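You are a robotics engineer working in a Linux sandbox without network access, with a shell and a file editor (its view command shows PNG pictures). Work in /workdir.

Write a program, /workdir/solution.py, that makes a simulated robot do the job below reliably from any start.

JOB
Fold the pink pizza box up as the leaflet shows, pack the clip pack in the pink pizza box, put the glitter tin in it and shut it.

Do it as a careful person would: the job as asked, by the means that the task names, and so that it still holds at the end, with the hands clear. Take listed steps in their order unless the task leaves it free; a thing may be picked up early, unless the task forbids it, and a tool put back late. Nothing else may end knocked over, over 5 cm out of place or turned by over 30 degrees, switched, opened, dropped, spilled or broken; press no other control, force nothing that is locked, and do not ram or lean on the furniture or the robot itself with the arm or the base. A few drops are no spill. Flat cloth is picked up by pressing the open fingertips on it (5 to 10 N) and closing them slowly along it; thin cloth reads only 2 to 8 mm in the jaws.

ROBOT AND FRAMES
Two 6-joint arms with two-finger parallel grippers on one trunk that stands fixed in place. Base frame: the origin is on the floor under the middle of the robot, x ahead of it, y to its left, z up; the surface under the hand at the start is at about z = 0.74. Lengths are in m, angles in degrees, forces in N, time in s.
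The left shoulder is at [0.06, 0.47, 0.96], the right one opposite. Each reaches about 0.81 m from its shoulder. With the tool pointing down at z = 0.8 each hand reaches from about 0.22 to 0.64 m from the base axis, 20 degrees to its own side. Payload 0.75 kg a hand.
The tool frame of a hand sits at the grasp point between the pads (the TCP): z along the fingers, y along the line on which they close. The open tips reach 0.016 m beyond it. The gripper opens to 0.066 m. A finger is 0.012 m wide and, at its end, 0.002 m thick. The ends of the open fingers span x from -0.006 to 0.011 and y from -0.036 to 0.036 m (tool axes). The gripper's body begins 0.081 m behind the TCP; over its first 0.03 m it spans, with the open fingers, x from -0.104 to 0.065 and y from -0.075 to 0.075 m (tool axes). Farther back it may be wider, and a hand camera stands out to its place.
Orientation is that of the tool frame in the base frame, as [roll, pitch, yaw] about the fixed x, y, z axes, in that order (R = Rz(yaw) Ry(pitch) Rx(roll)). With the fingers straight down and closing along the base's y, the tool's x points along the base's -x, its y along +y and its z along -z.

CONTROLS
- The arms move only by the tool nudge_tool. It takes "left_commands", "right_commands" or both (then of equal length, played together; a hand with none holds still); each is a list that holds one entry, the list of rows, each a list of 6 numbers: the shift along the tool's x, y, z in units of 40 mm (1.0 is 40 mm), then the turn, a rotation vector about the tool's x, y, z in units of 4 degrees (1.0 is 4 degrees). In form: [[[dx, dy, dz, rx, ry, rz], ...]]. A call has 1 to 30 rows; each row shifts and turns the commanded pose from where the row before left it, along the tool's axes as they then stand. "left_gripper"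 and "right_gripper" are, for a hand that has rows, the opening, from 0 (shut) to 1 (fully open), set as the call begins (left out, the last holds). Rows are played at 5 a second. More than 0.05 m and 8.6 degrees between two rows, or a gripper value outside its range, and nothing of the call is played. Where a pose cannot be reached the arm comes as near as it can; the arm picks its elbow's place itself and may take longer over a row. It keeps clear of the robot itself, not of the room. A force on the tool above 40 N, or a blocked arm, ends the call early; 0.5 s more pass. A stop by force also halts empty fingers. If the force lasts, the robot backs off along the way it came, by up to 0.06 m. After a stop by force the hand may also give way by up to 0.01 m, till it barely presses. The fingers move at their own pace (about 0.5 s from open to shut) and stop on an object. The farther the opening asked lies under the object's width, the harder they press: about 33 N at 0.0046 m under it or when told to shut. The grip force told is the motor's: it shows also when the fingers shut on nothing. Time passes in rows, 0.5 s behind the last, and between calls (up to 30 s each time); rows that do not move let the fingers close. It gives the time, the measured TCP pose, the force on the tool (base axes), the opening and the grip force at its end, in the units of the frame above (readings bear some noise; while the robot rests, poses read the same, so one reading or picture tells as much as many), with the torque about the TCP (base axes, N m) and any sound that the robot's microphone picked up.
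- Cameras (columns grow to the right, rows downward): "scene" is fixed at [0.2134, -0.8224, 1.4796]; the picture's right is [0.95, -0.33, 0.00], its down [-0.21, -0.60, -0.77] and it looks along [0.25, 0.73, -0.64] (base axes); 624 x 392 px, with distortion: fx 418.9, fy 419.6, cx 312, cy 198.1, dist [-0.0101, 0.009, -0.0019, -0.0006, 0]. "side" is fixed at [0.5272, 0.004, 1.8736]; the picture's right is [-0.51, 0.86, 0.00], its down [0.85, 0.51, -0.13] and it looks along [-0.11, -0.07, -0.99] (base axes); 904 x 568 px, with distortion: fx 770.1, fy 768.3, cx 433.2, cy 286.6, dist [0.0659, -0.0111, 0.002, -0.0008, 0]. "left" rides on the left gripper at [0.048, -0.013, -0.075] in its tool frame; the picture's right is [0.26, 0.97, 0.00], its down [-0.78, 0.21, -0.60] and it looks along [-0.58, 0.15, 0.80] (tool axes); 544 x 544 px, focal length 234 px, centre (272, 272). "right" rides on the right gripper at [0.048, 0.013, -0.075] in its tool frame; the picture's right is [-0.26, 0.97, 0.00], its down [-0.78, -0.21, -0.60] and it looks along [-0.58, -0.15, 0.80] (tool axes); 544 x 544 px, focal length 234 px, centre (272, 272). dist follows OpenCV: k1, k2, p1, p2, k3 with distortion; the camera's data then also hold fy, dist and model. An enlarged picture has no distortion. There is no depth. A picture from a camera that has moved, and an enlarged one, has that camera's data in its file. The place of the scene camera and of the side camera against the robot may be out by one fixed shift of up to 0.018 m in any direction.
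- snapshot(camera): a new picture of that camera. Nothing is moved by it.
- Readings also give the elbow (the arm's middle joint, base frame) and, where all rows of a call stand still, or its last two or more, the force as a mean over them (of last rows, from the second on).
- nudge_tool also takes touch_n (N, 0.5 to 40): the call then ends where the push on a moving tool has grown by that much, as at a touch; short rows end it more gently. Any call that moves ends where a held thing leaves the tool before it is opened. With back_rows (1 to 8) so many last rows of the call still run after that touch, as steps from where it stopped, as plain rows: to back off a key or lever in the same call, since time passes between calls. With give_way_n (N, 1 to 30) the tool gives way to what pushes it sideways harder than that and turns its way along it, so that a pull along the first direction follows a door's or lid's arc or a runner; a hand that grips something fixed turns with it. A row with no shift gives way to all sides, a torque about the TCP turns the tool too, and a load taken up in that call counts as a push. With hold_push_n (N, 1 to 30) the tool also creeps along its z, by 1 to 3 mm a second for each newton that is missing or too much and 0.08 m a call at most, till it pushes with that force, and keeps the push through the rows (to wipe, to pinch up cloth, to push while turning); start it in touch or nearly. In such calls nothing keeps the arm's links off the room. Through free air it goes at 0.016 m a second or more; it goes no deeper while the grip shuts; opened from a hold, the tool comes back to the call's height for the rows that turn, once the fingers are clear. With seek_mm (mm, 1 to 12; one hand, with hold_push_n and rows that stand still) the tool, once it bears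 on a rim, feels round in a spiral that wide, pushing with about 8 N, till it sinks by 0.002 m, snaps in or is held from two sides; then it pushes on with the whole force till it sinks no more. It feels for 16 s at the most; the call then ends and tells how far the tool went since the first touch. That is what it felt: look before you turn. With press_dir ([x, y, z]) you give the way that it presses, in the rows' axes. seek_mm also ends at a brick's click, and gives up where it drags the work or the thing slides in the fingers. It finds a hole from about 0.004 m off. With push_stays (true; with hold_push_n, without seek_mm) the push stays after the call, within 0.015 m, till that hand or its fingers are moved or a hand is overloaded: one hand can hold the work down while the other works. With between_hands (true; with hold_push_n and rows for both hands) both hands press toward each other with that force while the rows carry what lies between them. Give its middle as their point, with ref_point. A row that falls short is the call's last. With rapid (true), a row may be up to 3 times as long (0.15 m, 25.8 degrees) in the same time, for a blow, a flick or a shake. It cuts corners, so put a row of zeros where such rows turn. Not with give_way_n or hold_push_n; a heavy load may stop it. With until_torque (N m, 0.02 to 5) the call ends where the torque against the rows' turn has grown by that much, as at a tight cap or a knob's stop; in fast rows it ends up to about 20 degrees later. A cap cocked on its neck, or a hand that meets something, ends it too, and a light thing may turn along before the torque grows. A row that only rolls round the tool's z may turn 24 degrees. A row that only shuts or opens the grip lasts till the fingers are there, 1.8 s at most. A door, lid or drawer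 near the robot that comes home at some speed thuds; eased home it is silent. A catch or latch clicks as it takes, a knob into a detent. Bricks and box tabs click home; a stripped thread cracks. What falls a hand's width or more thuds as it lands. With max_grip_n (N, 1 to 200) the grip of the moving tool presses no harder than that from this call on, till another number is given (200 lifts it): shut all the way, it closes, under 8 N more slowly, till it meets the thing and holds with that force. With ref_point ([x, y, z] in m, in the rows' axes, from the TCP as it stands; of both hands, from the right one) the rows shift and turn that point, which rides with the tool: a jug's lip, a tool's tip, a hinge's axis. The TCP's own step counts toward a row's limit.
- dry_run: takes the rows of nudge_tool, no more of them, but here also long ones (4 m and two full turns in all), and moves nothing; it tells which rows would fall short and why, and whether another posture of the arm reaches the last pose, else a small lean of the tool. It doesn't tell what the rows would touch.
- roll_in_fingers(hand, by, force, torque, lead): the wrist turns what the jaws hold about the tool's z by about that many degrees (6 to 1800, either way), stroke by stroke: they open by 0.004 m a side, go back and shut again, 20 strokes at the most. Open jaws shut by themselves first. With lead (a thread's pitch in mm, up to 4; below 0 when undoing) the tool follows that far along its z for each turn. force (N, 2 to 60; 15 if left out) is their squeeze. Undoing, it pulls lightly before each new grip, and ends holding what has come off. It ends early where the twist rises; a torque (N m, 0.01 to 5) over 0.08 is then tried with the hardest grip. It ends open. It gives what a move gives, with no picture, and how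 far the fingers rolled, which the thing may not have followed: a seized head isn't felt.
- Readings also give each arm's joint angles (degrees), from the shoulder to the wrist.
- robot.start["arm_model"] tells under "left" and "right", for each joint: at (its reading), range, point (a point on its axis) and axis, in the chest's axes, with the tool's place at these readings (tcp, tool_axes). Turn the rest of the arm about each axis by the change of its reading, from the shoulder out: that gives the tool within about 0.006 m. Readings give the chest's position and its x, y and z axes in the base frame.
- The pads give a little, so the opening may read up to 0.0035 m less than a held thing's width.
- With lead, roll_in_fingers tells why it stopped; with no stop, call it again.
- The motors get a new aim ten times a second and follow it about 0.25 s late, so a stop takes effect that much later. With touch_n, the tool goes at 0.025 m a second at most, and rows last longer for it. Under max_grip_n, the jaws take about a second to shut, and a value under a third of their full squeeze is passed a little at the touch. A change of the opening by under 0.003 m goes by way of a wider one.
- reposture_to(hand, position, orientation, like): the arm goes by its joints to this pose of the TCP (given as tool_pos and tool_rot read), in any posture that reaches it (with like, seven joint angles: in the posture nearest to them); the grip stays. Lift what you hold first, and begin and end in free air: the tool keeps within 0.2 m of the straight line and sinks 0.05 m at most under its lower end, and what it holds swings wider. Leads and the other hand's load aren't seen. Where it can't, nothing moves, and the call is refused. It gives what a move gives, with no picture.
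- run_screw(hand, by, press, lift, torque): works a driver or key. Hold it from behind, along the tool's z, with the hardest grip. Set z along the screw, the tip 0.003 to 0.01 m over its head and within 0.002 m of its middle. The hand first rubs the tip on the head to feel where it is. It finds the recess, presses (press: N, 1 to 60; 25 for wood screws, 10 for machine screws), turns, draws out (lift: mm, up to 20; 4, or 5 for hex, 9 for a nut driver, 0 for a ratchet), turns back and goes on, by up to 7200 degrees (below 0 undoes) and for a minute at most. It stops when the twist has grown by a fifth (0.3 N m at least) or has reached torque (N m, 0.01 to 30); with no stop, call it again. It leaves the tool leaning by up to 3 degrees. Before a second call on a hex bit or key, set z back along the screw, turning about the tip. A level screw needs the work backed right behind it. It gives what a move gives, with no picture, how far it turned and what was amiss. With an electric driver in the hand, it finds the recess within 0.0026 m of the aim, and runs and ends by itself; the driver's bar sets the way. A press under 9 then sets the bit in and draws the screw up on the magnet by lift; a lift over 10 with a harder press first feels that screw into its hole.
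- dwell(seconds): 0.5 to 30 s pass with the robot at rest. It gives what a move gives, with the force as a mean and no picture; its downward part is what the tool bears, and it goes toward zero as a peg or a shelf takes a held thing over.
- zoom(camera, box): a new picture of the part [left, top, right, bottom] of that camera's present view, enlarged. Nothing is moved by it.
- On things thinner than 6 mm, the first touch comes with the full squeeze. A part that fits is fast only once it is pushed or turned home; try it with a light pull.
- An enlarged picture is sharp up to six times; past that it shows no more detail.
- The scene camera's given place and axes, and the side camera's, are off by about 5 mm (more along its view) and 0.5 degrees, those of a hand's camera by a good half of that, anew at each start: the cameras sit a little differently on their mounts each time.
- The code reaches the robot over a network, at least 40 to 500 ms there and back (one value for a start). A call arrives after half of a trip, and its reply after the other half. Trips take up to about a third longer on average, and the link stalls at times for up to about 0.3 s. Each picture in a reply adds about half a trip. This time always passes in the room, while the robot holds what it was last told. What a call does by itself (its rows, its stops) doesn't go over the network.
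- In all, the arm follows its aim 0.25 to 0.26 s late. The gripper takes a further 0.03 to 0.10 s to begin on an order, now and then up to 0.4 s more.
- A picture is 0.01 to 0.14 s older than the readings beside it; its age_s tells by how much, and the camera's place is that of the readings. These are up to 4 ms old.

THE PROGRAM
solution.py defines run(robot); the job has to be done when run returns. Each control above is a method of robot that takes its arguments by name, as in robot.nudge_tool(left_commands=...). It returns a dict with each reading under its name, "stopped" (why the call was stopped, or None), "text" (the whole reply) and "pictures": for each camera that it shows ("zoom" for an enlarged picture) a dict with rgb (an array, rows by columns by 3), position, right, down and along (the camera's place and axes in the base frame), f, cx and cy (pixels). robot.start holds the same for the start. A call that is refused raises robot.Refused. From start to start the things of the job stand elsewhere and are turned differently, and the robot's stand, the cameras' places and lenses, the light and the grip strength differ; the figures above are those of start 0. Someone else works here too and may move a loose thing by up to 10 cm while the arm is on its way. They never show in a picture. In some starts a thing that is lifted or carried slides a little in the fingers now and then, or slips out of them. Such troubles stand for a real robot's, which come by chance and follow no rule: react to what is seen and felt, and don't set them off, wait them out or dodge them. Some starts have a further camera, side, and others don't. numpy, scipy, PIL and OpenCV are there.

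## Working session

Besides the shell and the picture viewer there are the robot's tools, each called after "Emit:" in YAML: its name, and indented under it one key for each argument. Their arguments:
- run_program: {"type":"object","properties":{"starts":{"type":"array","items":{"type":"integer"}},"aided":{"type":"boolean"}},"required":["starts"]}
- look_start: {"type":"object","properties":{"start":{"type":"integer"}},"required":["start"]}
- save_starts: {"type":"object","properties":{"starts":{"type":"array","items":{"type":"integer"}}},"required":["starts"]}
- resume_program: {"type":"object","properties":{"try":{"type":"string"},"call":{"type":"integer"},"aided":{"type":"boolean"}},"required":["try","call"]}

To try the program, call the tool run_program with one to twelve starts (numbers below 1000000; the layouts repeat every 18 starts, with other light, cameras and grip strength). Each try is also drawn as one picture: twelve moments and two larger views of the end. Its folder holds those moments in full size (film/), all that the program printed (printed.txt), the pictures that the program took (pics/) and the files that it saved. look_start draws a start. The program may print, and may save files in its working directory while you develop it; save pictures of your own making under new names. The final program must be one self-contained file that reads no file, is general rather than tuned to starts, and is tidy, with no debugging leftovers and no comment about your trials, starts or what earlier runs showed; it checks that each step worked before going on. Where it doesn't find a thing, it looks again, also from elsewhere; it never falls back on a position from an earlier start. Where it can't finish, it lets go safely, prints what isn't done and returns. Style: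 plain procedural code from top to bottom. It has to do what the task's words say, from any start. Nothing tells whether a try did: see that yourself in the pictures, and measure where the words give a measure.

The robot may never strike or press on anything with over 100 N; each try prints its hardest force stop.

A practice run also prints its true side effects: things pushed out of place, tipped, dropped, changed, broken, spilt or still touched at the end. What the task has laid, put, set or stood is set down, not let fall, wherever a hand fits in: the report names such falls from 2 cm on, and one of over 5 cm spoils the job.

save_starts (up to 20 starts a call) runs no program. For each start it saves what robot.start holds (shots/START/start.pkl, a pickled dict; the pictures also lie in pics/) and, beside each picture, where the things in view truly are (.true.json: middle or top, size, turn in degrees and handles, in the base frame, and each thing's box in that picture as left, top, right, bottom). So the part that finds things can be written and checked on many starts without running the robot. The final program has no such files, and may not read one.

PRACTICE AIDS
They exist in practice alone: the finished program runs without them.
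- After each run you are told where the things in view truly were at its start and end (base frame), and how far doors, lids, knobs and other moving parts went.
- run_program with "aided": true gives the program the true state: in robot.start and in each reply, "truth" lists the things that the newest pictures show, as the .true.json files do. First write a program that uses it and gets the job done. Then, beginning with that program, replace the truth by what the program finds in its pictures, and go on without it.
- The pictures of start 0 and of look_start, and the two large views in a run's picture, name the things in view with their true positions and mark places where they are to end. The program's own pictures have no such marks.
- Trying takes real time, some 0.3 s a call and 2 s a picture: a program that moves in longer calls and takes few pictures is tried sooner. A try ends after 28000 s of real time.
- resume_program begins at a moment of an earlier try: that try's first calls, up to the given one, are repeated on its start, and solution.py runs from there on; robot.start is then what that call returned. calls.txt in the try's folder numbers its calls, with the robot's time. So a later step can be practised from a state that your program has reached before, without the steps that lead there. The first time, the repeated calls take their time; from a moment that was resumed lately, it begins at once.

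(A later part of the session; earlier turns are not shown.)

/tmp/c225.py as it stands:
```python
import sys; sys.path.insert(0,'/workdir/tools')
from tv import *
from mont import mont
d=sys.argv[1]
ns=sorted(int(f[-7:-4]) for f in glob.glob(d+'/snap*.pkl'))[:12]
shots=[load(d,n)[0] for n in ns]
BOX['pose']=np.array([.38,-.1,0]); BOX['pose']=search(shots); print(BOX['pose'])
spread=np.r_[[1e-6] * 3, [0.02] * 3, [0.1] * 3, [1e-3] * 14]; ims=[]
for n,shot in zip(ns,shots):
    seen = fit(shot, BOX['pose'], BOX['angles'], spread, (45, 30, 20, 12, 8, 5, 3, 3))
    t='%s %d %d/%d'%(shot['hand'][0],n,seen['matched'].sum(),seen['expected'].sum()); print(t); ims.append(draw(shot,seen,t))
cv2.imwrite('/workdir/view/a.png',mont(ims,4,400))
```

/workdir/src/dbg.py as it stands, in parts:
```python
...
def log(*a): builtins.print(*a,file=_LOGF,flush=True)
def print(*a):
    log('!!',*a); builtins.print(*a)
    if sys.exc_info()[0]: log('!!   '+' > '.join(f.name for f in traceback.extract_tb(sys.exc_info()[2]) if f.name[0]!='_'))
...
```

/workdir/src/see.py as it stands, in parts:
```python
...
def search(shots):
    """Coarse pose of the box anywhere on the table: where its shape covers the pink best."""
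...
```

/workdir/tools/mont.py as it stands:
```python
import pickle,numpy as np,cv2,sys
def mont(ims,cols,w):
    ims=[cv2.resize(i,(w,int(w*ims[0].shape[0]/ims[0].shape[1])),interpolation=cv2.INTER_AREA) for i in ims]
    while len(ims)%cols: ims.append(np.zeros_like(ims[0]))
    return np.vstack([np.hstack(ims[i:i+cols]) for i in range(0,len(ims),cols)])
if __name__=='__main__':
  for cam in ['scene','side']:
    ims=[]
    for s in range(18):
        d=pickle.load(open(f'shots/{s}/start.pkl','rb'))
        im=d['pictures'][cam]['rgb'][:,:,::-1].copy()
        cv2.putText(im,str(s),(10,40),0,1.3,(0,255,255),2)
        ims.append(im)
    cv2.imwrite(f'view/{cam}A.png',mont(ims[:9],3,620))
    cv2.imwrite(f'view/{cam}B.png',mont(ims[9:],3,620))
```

View /workdir/runs/043_start240/film.png

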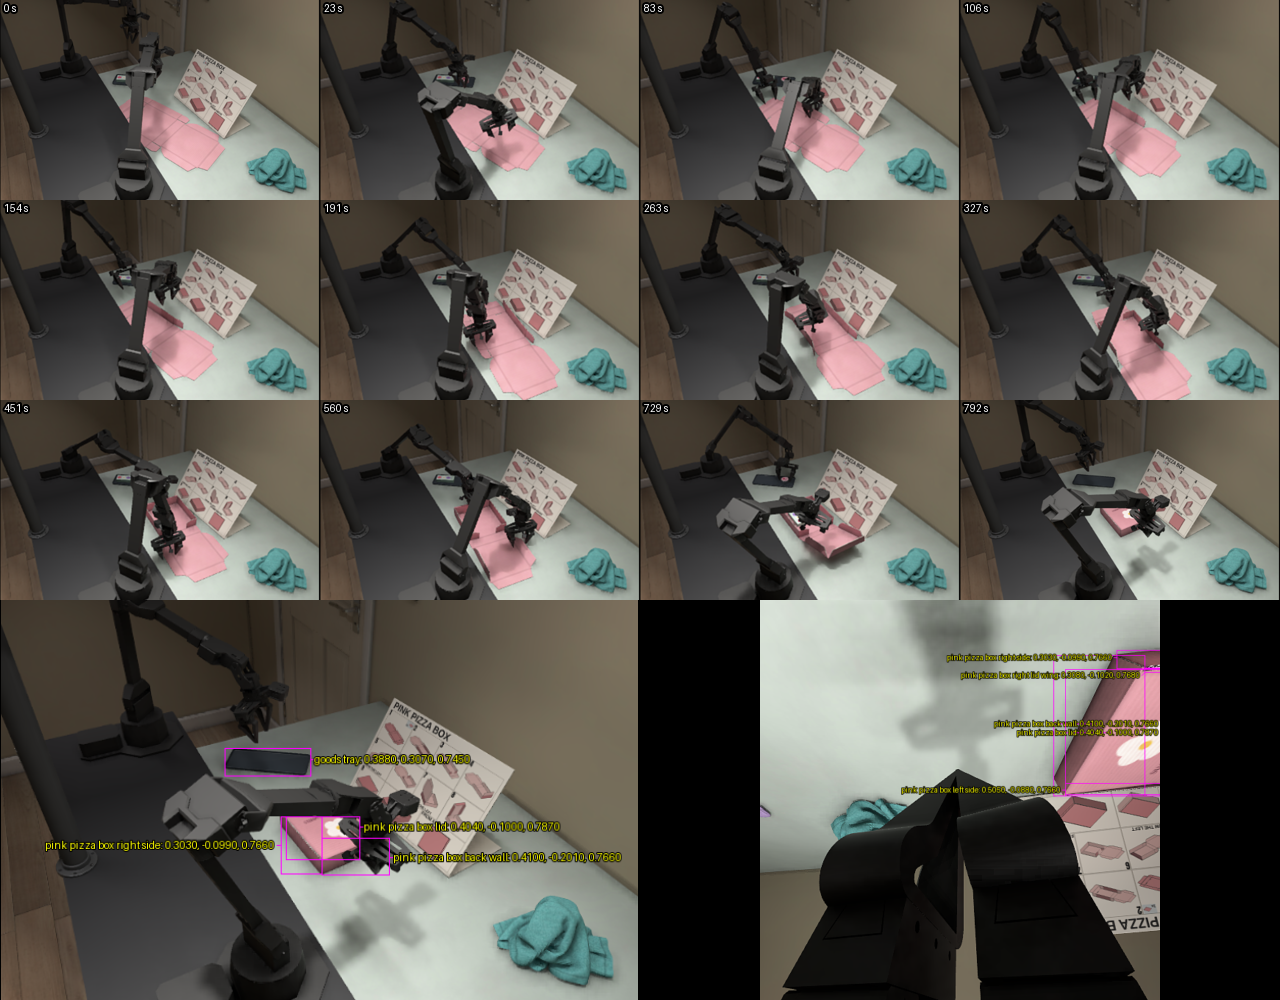

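```bash
cd /workdir && python3 - <<'E'
import glob,re,numpy as np
for d in sorted(glob.glob('runs/0[34]*_start*')):
    try: L=open(d+'/log.txt').read().split('\n')
    except: continue
    seq={}
    for l in L:
        m=re.match(r'GOOD n(\d+) (clip pack|glitter tin) (None|\(array\(\[\s*(\S+?),\s*(\S+?)\]\), \S+\)) \(array\(\[\s*(\S+?),\s*(\S+?),',l)
        if m: seq.setdefault(m[2],[]).append((int(m[1]),m[3]=='None',float(m[6]),float(m[7])))
    for k,v in seq.items():
        p=np.array([x[2:] for x in v]); j=np.linalg.norm(np.diff(p,axis=0),axis=1)
        if len(v)!=3 or (j[:-1]>3).any() or any(x[1] for x in v): print(d[5:],k,[(x[0],'-' if x[1] else '')+tuple(map(int,x[2:])) for x in v])
    b=[(l,np.array(list(map(float,re.search(r' B(-?\d+),(-?\d+),(-?\d+)',l).groups())))) for l in L if re.search(r' B(-?\d+),(-?\d+),(-?\d+)',l)]
    for (l0,p0),(l1,p1) in zip(b,b[1:]):
        if np.linalg.norm((p1-p0)[:2])>25 and not l1.startswith('hold_wall'): print(d[5:],'BOX',l0[:30],'|',l1[:30],p0,p1)
E
ls -d runs/*116*
```

```text
030_start5 BOX SEEN    t165 r 92,-60,53 e-0,- | tow     t169  B383,-147,-1  [ 354. -175.   -1.] [ 383. -147.   -1.]
030_start6 BOX SEEN    t168 r 95,-59,54 e-0,0 | tow     t172  B378,-153,0  [ 354. -174.    2.] [ 378. -153.    0.]
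030_start6 BOX seen    t262 l -1,210,87 e-0,2 | tow     t268  B333,-106,1  [ 384. -149.    0.] [ 333. -106.    1.]
031_start15 BOX grasp   t137 r 102,-34,30 e0,1 | towed   t143 far=86 B405,-189, [405. -98. -15.] [ 405. -189.   -5.]
031_start17 BOX grasp   t99 r 101,-35,30 e-1,0 | towed   t104 far=83 B405,-186, [381. -75.  -3.] [ 405. -186.   -5.]
031_start17 BOX grasp   t180 r -101,-35,31 e0, | towed   t182  B405,-190,-3  [ 442. -181.   -4.] [ 405. -190.   -3.]
031_start17 BOX grasp   t205 r 102,-35,31 e0,0 | towed   t207  B336,-199,0  [ 404. -190.   -3.] [ 336. -199.    0.]
031_start17 BOX raised  t235 l 41,111,86 e1,2, | seen    t252 far=83 ffe=86 fro [ 334. -201.    0.] [ 336. -104.    0.]
031_start2 BOX grasp   t117 r 102,-34,31 e1,1 | towed   t122 far=85 B405,-188, [347. -96.  -9.] [ 405. -188.   -5.]
031_start2 BOX grasp   t231 r 102,-35,30 e0,0 | towed   t234  B333,-200,0  [ 403. -191.   -4.] [ 333. -200.    0.]
031_start2 BOX raised  t263 l 41,111,85 e1,2, | seen    t282 far=85 ffe=86 fro [ 334. -203.    0.] [ 334. -106.    0.]
031_start2 BOX down    t298 l 0,99,24 e0,-3,- | seen    t311 far=85 ffe=86 fro [ 334. -106.    1.] [316. -72.  -9.]
031_start5 BOX grasp   t125 r 102,-35,31 e0,0 | towed   t131 far=85 B406,-185, [ 344. -108.    1.] [ 406. -185.   -5.]
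031_start5 BOX grasp   t218 r -101,-35,32 e1, | towed   t220  B408,-190,-4  [ 437. -177.   -1.] [ 408. -190.   -4.]
031_start5 BOX grasp   t246 r 103,-35,32 e2,0 | towed   t249 far=90 B338,-202, [ 410. -190.   -4.] [ 338. -202.    0.]
031_start5 BOX raised  t280 l 42,112,85 e2,3, | seen    t289 front=40 inner=1. [ 337. -204.    1.] [ 333. -105.    1.]
031_start6 BOX grasp   t115 r 102,-36,33 e0,- | towed   t121 far=85 B409,-188, [296. -78.  19.] [ 409. -188.   -4.]
031_start6 BOX grasp   t217 r -99,-35,32 e2,- | towed   t219 ffe=-2.3 B407,-18 [ 453. -180.   -3.] [ 407. -189.   -3.]
031_start6 BOX grasp   t243 r 101,-35,32 e-0, | towed   t245 far=90 B337,-201, [ 405. -191.   -4.] [ 337. -201.    0.]
031_start6 BOX raised  t274 l 42,111,85 e2,2, | seen    t293 far=85 ffe=88 fro [ 335. -203.    1.] [ 335. -104.    0.]
032_start15 BOX grasp   t226 r 101,-36,30 e-1, | towed   t233 far=85 B407,-185, [409. -96. -15.] [ 407. -185.   -5.]
032_start15 BOX towed   t233 far=85 B407,-185, | first 12 -2.3 t347 r -116,-61, [ 407. -185.   -5.] [ 478. -187.   -9.]
032_start15 BOX grasp   t456 r -101,-35,32 e1, | towed   t460  B407,-189,-3  [ 549. -189.   -7.] [ 407. -189.   -3.]
032_start15 BOX grasp   t487 r 101,-36,32 e-0, | towed   t490 far=91 B337,-200, [ 406. -189.   -3.] [ 337. -200.    1.]
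032_start15 BOX raised  t522 l 40,118,87 e0,2, | seen    t544 far=85 front=37 i [ 335. -199.    0.] [ 335. -104.    0.]
032_start15 BOX grasp   t588 l -1,102,28 e-1,- | fbe     t600 r 77,-77,28 e2,-3 [ 332. -104.    0.] [364. -97.   0.]
032_start15 BOX seen    t602 fbe=85 B364,-97,0 | nbe     t619 r -82,-74,27 e-2, [364. -97.   0.] [ 400. -102.   -5.]
032_start15 BOX SEEN    t811 flap=83 B417,-92, | first 12 -2.3 t828 r 105,-269, [417. -92.  -3.] [ 366. -104.    0.]
032_start17 BOX grasp   t182 r 102,-34,30 e0,1 | towed   t187 far=83 B405,-187, [376. -77.  -4.] [ 405. -187.   -4.]
032_start17 BOX towed   t187 far=83 B405,-187, | first 16 -2.3 t279 r -115,-63, [ 405. -187.   -4.] [ 447. -177.    4.]
032_start17 BOX grasp   t348 r -100,-36,31 e2, | towed   t351  B404,-189,-3  [ 481. -170.    7.] [ 404. -189.   -3.]
032_start17 BOX grasp   t374 r 102,-34,31 e1,1 | towed   t376  B334,-202,-1  [ 404. -191.   -3.] [ 334. -202.   -1.]
032_start17 BOX raised  t403 l 42,118,88 e2,2, | seen    t420 far=83 ffe=86 fro [ 336. -203.    0.] [ 336. -105.    1.]
032_start2 BOX grasp   t206 r 102,-35,31 e0,0 | towed   t212 far=83 B406,-185, [339. -97.  -9.] [ 406. -185.   -6.]
032_start2 BOX towed   t212 far=83 B406,-185, | first 12 -3.1 t312 r -121,-63, [ 406. -185.   -6.] [ 437. -180.    0.]
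032_start2 BOX grasp   t364 r -101,-36,31 e1, | towed   t367  B406,-188,-3  [ 445. -179.    2.] [ 406. -188.   -3.]
032_start2 BOX grasp   t391 r 101,-33,30 e-0, | towed   t393 far=90 B334,-202, [ 404. -188.   -3.] [ 334. -202.    0.]
032_start2 BOX raised  t422 l 40,119,88 e-0,3 | seen    t440 far=83 ffe=87 fro [ 334. -203.    0.] [ 335. -102.    0.]
032_start2 BOX shut    t453 l 8,84,58 e0,0,0  | down    t455 l -4,107,3 e-4,-1 [ 337. -105.   -1.] [332. -70.   1.]
032_start2 BOX down    t455 l -4,107,3 e-4,-1 | seen    t461 far=83 front=52 i [332. -70.   1.] [332. -37.   0.]
032_start5 BOX grasp   t206 r 101,-34,32 e-0, | towed   t212 far=83 B406,-184, [ 341. -108.    1.] [ 406. -184.   -4.]
032_start5 BOX towed   t212 far=83 B406,-184, | first 12 None t321 r -122,-63, [ 406. -184.   -4.] [ 453. -173.    5.]
032_start5 BOX grasp   t391 r -100,-36,30 e1, | towed   t394  B404,-190,-4  [ 490. -161.    9.] [ 404. -190.   -4.]
032_start5 BOX grasp   t419 r 101,-34,30 e-0, | towed   t422  B336,-202,0  [ 404. -192.   -4.] [ 336. -202.    0.]
032_start5 BOX raised  t451 l 43,117,87 e3,1, | seen    t472 far=83 ffe=87 fro [ 337. -202.    0.] [ 334. -103.    1.]
033_start1 BOX grasp   t115 r 101,-33,33 e-1, | towed   t120 far=72 B345,-183, [ 277. -100.  -14.] [ 345. -183.   -1.]
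033_start1 BOX grasp   t151 r 102,-34,31 e0,1 | towed   t157 far=84 B403,-186, [ 341. -183.   -2.] [ 403. -186.   -4.]
033_start1 BOX grasp   t252 r 103,-35,31 e1,- | towed   t255 far=91 B336,-200, [ 406. -189.   -3.] [ 336. -200.    0.]
033_start1 BOX raised  t284 l 42,118,88 e2,2, | seen    t302 far=84 ffe=84 fro [ 336. -201.    0.] [ 332. -105.    0.]
033_start15 BOX grasp   t138 r 102,-34,29 e0,1 | towed   t145 far=85 B405,-189, [402. -97. -17.] [ 405. -189.   -5.]
033_start15 BOX grasp   t256 r 101,-36,32 e-0, | towed   t259 far=91 B335,-200, [ 405. -188.   -3.] [ 335. -200.    1.]
033_start15 BOX raised  t292 l 42,118,88 e2,2, | seen    t315 far=85 ffe=87 fro [ 335. -201.    0.] [ 338. -105.    0.]
033_start15 BOX grasp   t374 l -2,103,29 e-2,0 | fbe     t387 r 79,-77,28 e3,-2 [ 336. -107.   -1.] [362. -98.   0.]
033_start15 BOX seen    t388 fbe=86 B362,-98,0 | nbe     t405 r -85,-74,25 e-2, [362. -98.   0.] [ 402. -102.   -4.]
033_start15 BOX seen    t407 nbe=90 B402,-102, | caught  t424 r 114,-269,4 e1,1 [ 402. -102.   -4.] [369. -96.   1.]
033_start15 BOX SEEN    t516 flap=82 B363,-98, | caught  t532 r -114,-270,3 e-1 [363. -98.  -2.] [ 409. -102.    1.]
033_start15 BOX SEEN    t570 nw=85 B416,-99,4  | tipped  t583 l 5,117,26 e-1,2, [416. -99.   4.] [388. -85.  -1.]
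033_start17 BOX grasp   t99 r 101,-35,30 e-0,0 | towed   t105 far=83 B404,-185, [379. -76.  -3.] [ 404. -185.   -5.]
033_start17 BOX grasp   t187 r -99,-35,31 e2,0 | towed   t189  B404,-190,-4  [ 432. -178.    1.] [ 404. -190.   -4.]
033_start17 BOX grasp   t211 r 101,-34,30 e-1, | towed   t214  B334,-201,-1  [ 403. -190.   -3.] [ 334. -201.   -1.]
033_start17 BOX raised  t241 l 40,117,88 e0,1, | seen    t259 far=83 ffe=86 fro [ 335. -203.    0.] [ 336. -105.    1.]
033_start17 BOX grasp   t299 l -1,104,28 e-1,1 | fbe     t309 r 79,-77,28 e3,-3 [ 337. -110.    1.] [367. -99.   0.]
033_start17 BOX seen    t310 fbe=84 B367,-99,0 | nbe     t323 r -84,-73,26 e-2, [367. -99.   0.] [ 403. -102.   -4.]
033_start17 BOX seen    t324 nbe=89 B403,-102, | caught  t338 r 114,-270,2 e-0, [ 403. -102.   -4.] [364. -97.   0.]
033_start17 BOX SEEN    t431 flap=80 B362,-96, | caught  t443 r -115,-271,2 e-2 [362. -96.  -1.] [ 409. -105.    0.]
033_start17 BOX SEEN    t536 nw=95 B422,-100,4 | tipped  t546 l -1,118,26 e-2,1 [ 422. -100.    4.] [380. -89.  -3.]
033_start2 BOX grasp   t120 r 102,-36,31 e0,- | towed   t126 far=84 B405,-184, [334. -97. -10.] [ 405. -184.   -6.]
033_start2 BOX grasp   t233 r 103,-35,31 e2,0 | towed   t236  B334,-201,0  [ 405. -189.   -4.] [ 334. -201.    0.]
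033_start2 BOX raised  t264 l 40,118,88 e-0,2 | seen    t284 far=85 ffe=86 fro [ 334. -202.    0.] [ 334. -105.    1.]
033_start2 BOX grasp   t336 l -1,105,27 e-1,2 | fbe     t347 r 80,-78,28 e5,-4 [ 331. -103.    1.] [364. -98.   0.]
033_start2 BOX seen    t348 fbe=88 B364,-98,0 | nbe     t362 r -84,-72,27 e-1, [364. -98.   0.] [ 403. -102.   -4.]
033_start2 BOX seen    t364 nbe=90 B403,-102, | caught  t379 r 111,-270,1 e-2, [ 403. -102.   -4.] [364. -98.   0.]
033_start2 BOX SEEN    t456 flap=80 B365,-98, | caught  t468 r -114,-272,1 e-1 [365. -98.  -1.] [ 406. -102.   -1.]
033_start2 BOX SEEN    t529 nw=82 B415,-99,3  | tipped  t540 l 1,117,26 e-1,2, [415. -99.   3.] [386. -87.  -2.]
033_start5 BOX grasp   t113 r 101,-33,31 e-0, | towed   t120 far=83 B404,-188, [ 343. -107.    2.] [ 404. -188.   -4.]
033_start5 BOX grasp   t221 r 101,-34,31 e-0, | towed   t224  B337,-201,0  [ 407. -190.   -4.] [ 337. -201.    0.]
033_start5 BOX raised  t255 l 40,118,88 e-0,1 | seen    t276 far=83 front=37 i [ 337. -203.    0.] [ 334. -107.    1.]
033_start6 BOX grasp   t119 r 102,-36,32 e1,- | towed   t126 far=85 B405,-183, [282. -78.  17.] [ 405. -183.   -4.]
033_start6 BOX grasp   t206 r -100,-35,32 e1, | towed   t208  B405,-188,-3  [ 427. -175.    0.] [ 405. -188.   -3.]
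033_start6 BOX grasp   t232 r 102,-33,30 e0,2 | towed   t234  B334,-203,0  [ 404. -190.   -3.] [ 334. -203.    0.]
033_start6 BOX raised  t263 l 42,117,89 e2,0, | seen    t283 far=86 ffe=86 fro [ 334. -204.    0.] [ 336. -102.    0.]
034_start0 BOX grasp   t116 r -99,-34,32 e2,1 | towed   t124 near=72 B405,-183 [453. -82.  27.] [ 405. -183.   -3.]
034_start0 BOX grasp   t162 r -101,-35,32 e1, | towed   t169 near=86 B376,-188 [ 415. -181.   -1.] [ 376. -188.    1.]
034_start0 BOX grasp   t272 r 102,-34,32 e1,1 | grasp   t290 r -100,-35,32 e1, [ 356. -188.   -5.] [ 406. -186.   -4.]
034_start0 BOX grasp   t321 r 100,-34,30 e-1, | towed   t324  B335,-201,0  [ 404. -188.   -3.] [ 335. -201.    0.]
034_start0 BOX raised  t355 l 41,117,86 e1,1, | hold    t377 r 2,-44,9 e2,1,2  [ 334. -203.    0.] [ 336. -103.    1.]
034_start0 BOX grasp   t438 l -0,104,29 e-0,0 | fbe     t451 r 79,-78,28 e4,-3 [ 333. -105.    1.] [361. -99.   0.]
034_start0 BOX seen    t453 fbe=87 B361,-99,0 | nbe     t471 r -85,-74,25 e-2, [361. -99.   0.] [ 404. -100.   -4.]
034_start0 BOX seen    t473 nbe=91 B404,-100, | lost    t491 l 4,102,29 e0,0,0 [ 404. -100.   -4.] [364. -98.   0.]
034_start0 BOX SEEN    t635 flap=84 B364,-95, | caught  t652 r -112,-271,4 e0, [364. -95.  -2.] [ 406. -108.    0.]
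034_start0 BOX SEEN    t693 nw=84 B413,-105,3 | tipped  t706 l 3,117,26 e-0,1, [ 413. -105.    3.] [390. -85.  -1.]
034_start1 BOX grasp   t105 r 99,-33,32 e-2,2 | towed   t111 far=68 B344,-184, [273. -99. -14.] [ 344. -184.   -1.]
034_start1 BOX grasp   t144 r 102,-34,33 e1,1 | towed   t150 far=83 B403,-187, [ 342. -183.   -2.] [ 403. -187.   -4.]
034_start1 BOX grasp   t244 r 102,-34,30 e0,1 | towed   t246  B334,-201,0  [ 406. -190.   -3.] [ 334. -201.    0.]
034_start1 BOX raised  t272 l 42,117,88 e2,0, | hold    t290 r 1,-45,6 e1,-0,- [ 334. -203.    0.] [ 336. -106.    0.]
034_start15 BOX grasp   t144 r 101,-36,31 e-0, | towed   t151 far=86 B406,-187, [403. -94. -17.] [ 406. -187.   -4.]
034_start15 BOX grasp   t265 r 102,-35,32 e1,- | towed   t268  B336,-201,0  [ 405. -190.   -3.] [ 336. -201.    0.]
034_start15 BOX raised  t299 l 41,118,88 e1,1, | hold    t320 r 2,-44,8 e2,1,1  [ 335. -201.    0.] [ 337. -102.    0.]
034_start15 BOX grasp   t390 l -2,103,28 e-2,- | fbe     t403 r 78,-76,27 e2,-1 [ 333. -101.    0.] [365. -98.   0.]
034_start15 BOX seen    t405 far=89 fbe=87 B36 | nbe     t421 r -84,-74,27 e-1, [365. -98.   0.] [ 404. -100.   -4.]
034_start15 BOX seen    t423 nbe=89 B404,-100, | caught  t440 r 114,-270,3 e2,- [ 404. -100.   -4.] [364. -99.   1.]
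034_start15 BOX SEEN    t562 flap=81 B361,-98, | caught  t577 r -113,-270,3 e-1 [361. -98.  -1.] [ 412. -104.    0.]
034_start15 BOX SEEN    t617 nw=87 B420,-101,3 | tipped  t630 l 1,118,26 e-1,1, [ 420. -101.    3.] [385. -87.  -1.]
034_start17 BOX grasp   t100 r 101,-34,30 e-0, | towed   t105 far=83 B405,-186, [379. -76.  -3.] [ 405. -186.   -5.]
034_start17 BOX grasp   t184 r -100,-35,31 e2, | towed   t186  B404,-190,-4  [ 430. -180.    1.] [ 404. -190.   -4.]
034_start17 BOX grasp   t207 r 101,-34,31 e-0, | towed   t209 near=88 B335,-200 [ 404. -191.   -4.] [ 335. -200.   -1.]
034_start17 BOX raised  t235 l 41,117,88 e1,1, | hold    t251 r 0,-45,7 e0,0,0  [ 335. -203.    0.] [ 335. -105.    1.]
034_start17 BOX grasp   t307 l -1,104,28 e-1,1 | fbe     t318 r 78,-77,28 e3,-3 [ 334. -107.    1.] [ 365. -100.    0.]
034_start17 BOX seen    t319 fbe=84 B365,-100, | nbe     t332 r -84,-72,26 e-2, [ 365. -100.    0.] [ 404. -100.   -4.]
034_start17 BOX seen    t334 nbe=89 B404,-100, | caught  t347 r 114,-271,2 e1,- [ 404. -100.   -4.] [365. -97.   1.]
034_start17 BOX SEEN    t442 flap=80 B364,-96, | caught  t454 r -113,-271,2 e-0 [364. -96.  -1.] [ 408. -106.    0.]
034_start17 BOX SEEN    t540 nw=97 B421,-99,4  | tipped  t550 l 0,117,25 e-3,1, [421. -99.   4.] [379. -90.  -3.]
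034_start2 BOX grasp   t109 r 102,-35,30 e1,0 | towed   t115 far=83 B404,-185, [352. -98.  -7.] [ 404. -185.   -5.]
034_start2 BOX grasp   t214 r -101,-35,31 e1, | towed   t216  B403,-191,-4  [ 428. -179.    0.] [ 403. -191.   -4.]
034_start2 BOX grasp   t237 r 102,-34,31 e1,1 | towed   t240 far=90 B336,-200, [ 402. -191.   -4.] [ 336. -200.   -1.]
034_start2 BOX raised  t267 l 41,117,89 e1,1, | hold    t284 r 2,-45,6 e2,0,-0 [ 334. -202.    0.] [ 334. -104.    1.]
034_start2 BOX grasp   t346 l -0,106,27 e-0,3 | fbe     t357 r 79,-78,29 e4,-3 [ 332. -102.    0.] [365. -98.   0.]
034_start2 BOX seen    t358 fbe=87 B365,-98,0 | nbe     t372 r -85,-72,26 e-2, [365. -98.   0.] [ 402. -101.   -4.]
034_start2 BOX seen    t374 nbe=90 B402,-101, | caught  t388 r 110,-270,1 e-3, [ 402. -101.   -4.] [364. -98.   0.]
034_start2 BOX SEEN    t478 flap=84 B364,-97, | caught  t491 r -111,-271,2 e2, [364. -97.  -1.] [ 404. -105.   -1.]
034_start2 BOX SEEN    t569 nw=94 B420,-98,4  | tipped  t580 l -1,115,25 e0,1, [420. -98.   4.] [381. -90.  -3.]
034_start5 BOX grasp   t116 r 101,-36,32 e-1, | towed   t122 far=84 B403,-184, [ 341. -108.    1.] [ 403. -184.   -4.]
034_start5 BOX grasp   t216 r -100,-34,31 e1, | towed   t218  B406,-190,-3  [ 439. -174.    3.] [ 406. -190.   -3.]
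034_start5 BOX grasp   t243 r 102,-35,31 e0,0 | towed   t246 far=90 B336,-203, [ 407. -190.   -3.] [ 336. -203.    0.]
034_start5 BOX raised  t274 l 41,119,86 e1,3, | hold    t292 r 1,-45,5 e1,-0,- [ 337. -203.    0.] [ 336. -103.    0.]
034_start5 BOX grasp   t351 l -2,104,26 e-2,0 | fbe     t363 r 81,-79,27 e4,-5 [ 337. -110.    0.] [367. -98.   0.]
034_start5 BOX seen    t364 fbe=87 B367,-98,0 | nbe     t379 r -81,-72,26 e-3, [367. -98.   0.] [ 403. -103.   -4.]
034_start5 BOX seen    t381 nbe=88 B403,-103, | caught  t397 r 112,-269,0 e-1, [ 403. -103.   -4.] [366. -98.   1.]
034_start5 BOX SEEN    t549 flap=97 B369,-94, | caught  t564 r -115,-272,1 e-3 [369. -94.   1.] [ 408. -103.   -1.]
034_start5 BOX SEEN    t613 nw=95 B423,-98,5  | tipped  t626 l -1,118,25 e-1,1 [423. -98.   5.] [375. -91.  -5.]
034_start6 BOX grasp   t123 r 101,-35,32 e-1, | towed   t130 far=84 B404,-188, [285. -78.  18.] [ 404. -188.   -4.]
034_start6 BOX grasp   t230 r -99,-36,31 e2,- | towed   t232 near=90 B405,-189 [ 434. -179.    2.] [ 405. -189.   -4.]
034_start6 BOX grasp   t255 r 102,-35,32 e1,0 | towed   t258 far=90 B334,-200, [ 404. -191.   -4.] [ 334. -200.    0.]
034_start6 BOX raised  t284 l 40,117,86 e0,1, | hold    t302 r 2,-45,8 e2,-0,1 [ 335. -201.    0.] [ 337. -103.    0.]
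034_start6 BOX grasp   t353 l -2,105,26 e-2,2 | fbe     t364 r 80,-77,28 e5,-3 [ 339. -104.   -1.] [ 367. -100.    0.]
034_start6 BOX seen    t366 fbe=86 B367,-100, | nbe     t380 r -83,-73,26 e-1, [ 367. -100.    0.] [ 403. -100.   -4.]
034_start6 BOX seen    t381 nbe=89 B403,-100, | caught  t396 r 113,-270,4 e-0, [ 403. -100.   -4.] [362. -97.   0.]
034_start6 BOX SEEN    t555 flap=96 B362,-96, | caught  t568 r -112,-270,3 e1, [362. -96.  -2.] [ 409. -105.    1.]
034_start6 BOX SEEN    t603 nw=84 B417,-100,4 | tipped  t614 l -1,117,24 e-2,1 [ 417. -100.    4.] [384. -89.  -1.]
036_start15 glitter tin [(450, '', 492, 296), (452, '', 492, 296)]
036_start15 BOX shut_lid n476 t910 r 22,-67,83 | shut_lid n478 t913 l 12,124,4  [399. -76.   4.] [427. -79.   5.]
036_start15 BOX shut_lid n483 t922 l -6,89,69  | shut_lid n484 t926 r 39,15,93  [434. -70.   7.] [416.  -4.   3.]
036_start15 BOX rise n488 t932 l 4,148,105 e-1 | rise n489 t934 r -1,51,107 e-1 [403.  36.  -2.] [398.  68.  -5.]
036_start15 BOX shut_lid n527 t1080 r 31,-60,8 | shut_lid n528 t1081 r 57,-41,9 [425.  94.  -1.] [449. 107.   2.]
036_start15 BOX shut_lid n528 t1081 r 57,-41,9 | shut_lid n530 t1084 l 14,139,3 [449. 107.   2.] [484.  96.   9.]
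036_start15 BOX shut_lid n533 t1089 l -3,89,71 | shut_lid n534 t1093 r 52,17,94 [469. 109.   9.] [454. 161.   2.]
036_start15 BOX shut_lid n534 t1093 r 52,17,94 | shut_lid n535 t1095 l -1,138,7 [454. 161.   2.] [426. 193.  -5.]
038_start11 clip pack [(486, '', 384, 260), (488, '', 384, 260), (504, '', 344, -90), (506, '', 344, -90)]
038_start3 glitter tin [(450, '-', 649, 178), (452, '-', 649, 178), (454, '', 649, 178), (456, '', 649, 178), (465, '', 437, -59)]
038_start4 glitter tin [(446, '-', 372, 138), (448, '', 372, 138), (450, '', 372, 138), (459, '', 428, -59)]
038_start6 clip pack [(524, '-', 344, 340), (526, '-', 344, 340), (528, '-', 344, 340), (530, '', 344, 340), (532, '', 344, 340), (541, '-', 353, -83), (543, '', 353, -83)]
041_start201 glitter tin [(502, '-', 649, 178), (504, '-', 649, 178), (506, '', 649, 178), (508, '', 649, 178), (517, '', 436, -57)]
041_start203 glitter tin [(453, '-', 564, 258), (455, '', 564, 258), (457, '', 564, 258)]
041_start205 clip pack [(503, '-', 330, 130), (505, '', 330, 130), (507, '', 330, 130), (516, '', 347, -85)]
041_start205 glitter tin [(521, '-', 283, 246), (523, '', 283, 246), (525, '', 283, 246)]
041_start217 clip pack [(478, '', 366, 236), (480, '', 366, 236), (489, '-', 346, -78), (491, '-', 346, -78), (493, '-', 346, -78), (495, '-', 346, -78), (497, '-', 346, -78), (499, '-', 346, -78), (501, '-', 346, -78), (508, '-', 346, -78), (510, '-', 346, -78), (512, '-', 346, -78), (514, '-', 346, -78), (516, '-', 346, -78), (518, '-', 346, -78), (524, '-', 346, -78), (526, '-', 346, -78), (528, '-', 346, -78), (530, '-', 346, -78), (532, '-', 346, -78), (534, '-', 346, -78), (540, '-', 346, -78), (542, '-', 346, -78), (544, '-', 346, -78), (546, '-', 346, -78), (548, '-', 346, -78), (550, '-', 346, -78)]
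042_start221 glitter tin [(490, '-', 564, 258), (492, '', 564, 258), (494, '', 564, 258), (503, '', 431, -54)]
042_start222 clip pack [(517, '', 344, 340), (519, '', 344, 340), (528, '-', 358, -82), (528, '', 358, -82)]
042_start223 glitter tin [(545, '-', 283, 245), (547, '', 283, 245), (549, '', 283, 245), (558, '', 431, -66)]
042_start224 clip pack [(461, '', 404, 321), (463, '', 404, 321)]
042_start224 glitter tin [(477, '', 284, 286), (479, '', 284, 286)]
042_start227 clip pack [(446, '-', 384, 260), (448, '', 384, 260), (450, '', 384, 260), (459, '', 359, -84)]
042_start227 glitter tin [(464, '-', 284, 185), (466, '', 284, 185), (468, '', 284, 185), (477, '', 443, -62)]
042_start228 clip pack [(472, '', 544, 258), (474, '', 544, 258)]
042_start229 clip pack [(516, '', 421, 137), (518, '', 421, 137)]
042_start231 clip pack [(486, '', 368, 289), (488, '', 368, 289), (497, '-', 344, -80), (497, '', 344, -80)]
043_start233 glitter tin [(570, '-', 325, 251), (572, '', 325, 251), (574, '', 325, 251), (583, '', 430, -60)]
043_start234 clip pack [(480, '', 485, 324), (482, '', 485, 324)]
043_start237 glitter tin [(478, '-', 649, 178), (480, '-', 649, 178), (482, '', 649, 178), (484, '', 649, 178), (493, '', 433, -57)]
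043_start241 clip pack [(472, '-', 330, 130), (474, '', 330, 130), (476, '', 330, 130), (485, '', 344, -87)]
043_start241 glitter tin [(490, '-', 283, 245), (492, '', 283, 245), (494, '', 283, 245)]
runs/036_start116
```

```bash
cd /workdir && python3 /tmp/c225.py $(ls -d runs/*start116 | tail -1)
```

```text
[ 0.296      -0.05        0.05235988]
l 5 0/11
r 6 111/111
l 9 28/68
r 10 107/107
l 13 0/1
r 14 151/163
l 17 8/38
r 18 167/170
l 21 32/92
r 22 165/172
l 25 7/9
r 26 222/264
```

View /workdir/view/a.png

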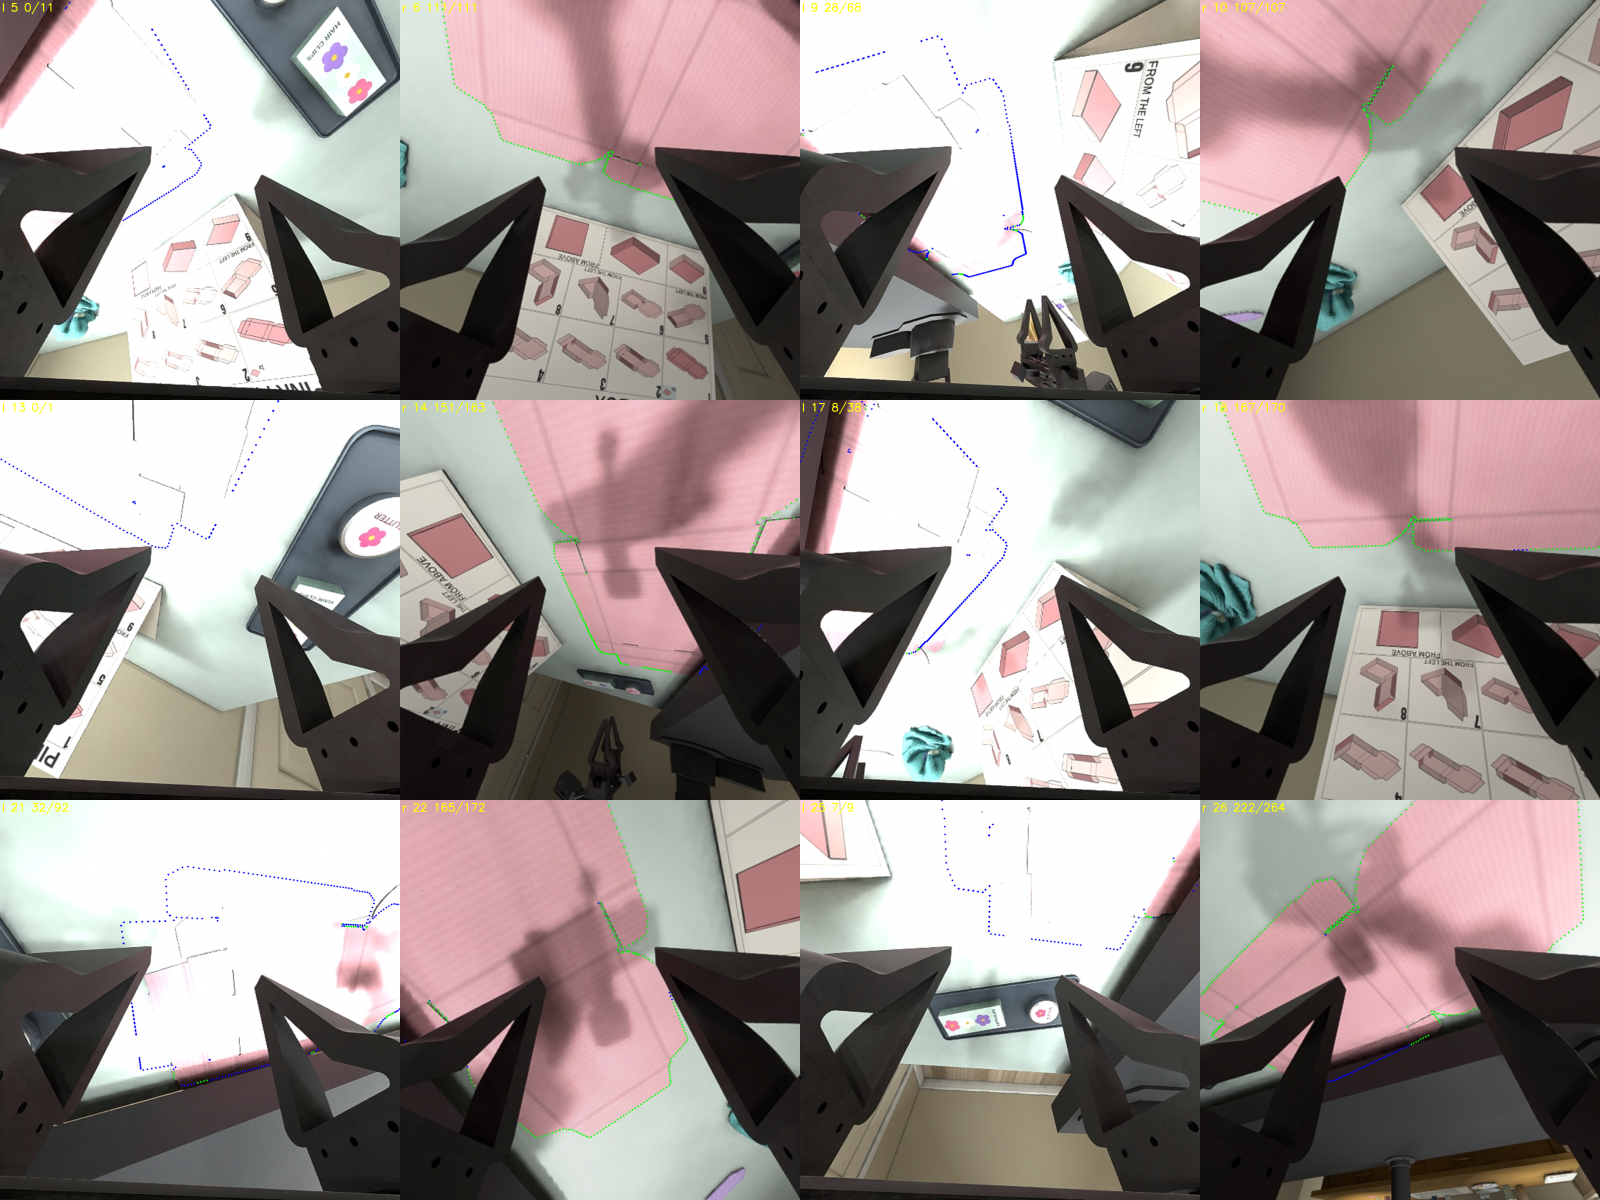

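```bash
cd /workdir && cat b.sh && FINAL=1 ./b.sh && wc solution.py && python3 -c "import ast;ast.parse(open('solution.py').read());print('ok')" && grep -n -i -E "dbg|debug|trial|start [0-9]|open\(|pickle|truth" solution.py | head
```

```text
#!/bin/bash
# ./b.sh : development build (with logging); FINAL=1 : clean build
cd /workdir; cat src/arm.py src/box.py src/see.py src/moves.py src/job.py > solution.py
[ -n "$FINAL" ] && exit
cat src/dbg.py $EXTRA >> solution.py
if [ -n "$RES" ]; then echo "RESUME='$(base64 -w0 $RES)'" >> solution.py; python3 -c "import pickle;print('resume at call',pickle.load(open('$RES','rb'))[1])"; else echo "RESUME=None" >> solution.py; fi
 1489  9763 72638 solution.py
ok
```

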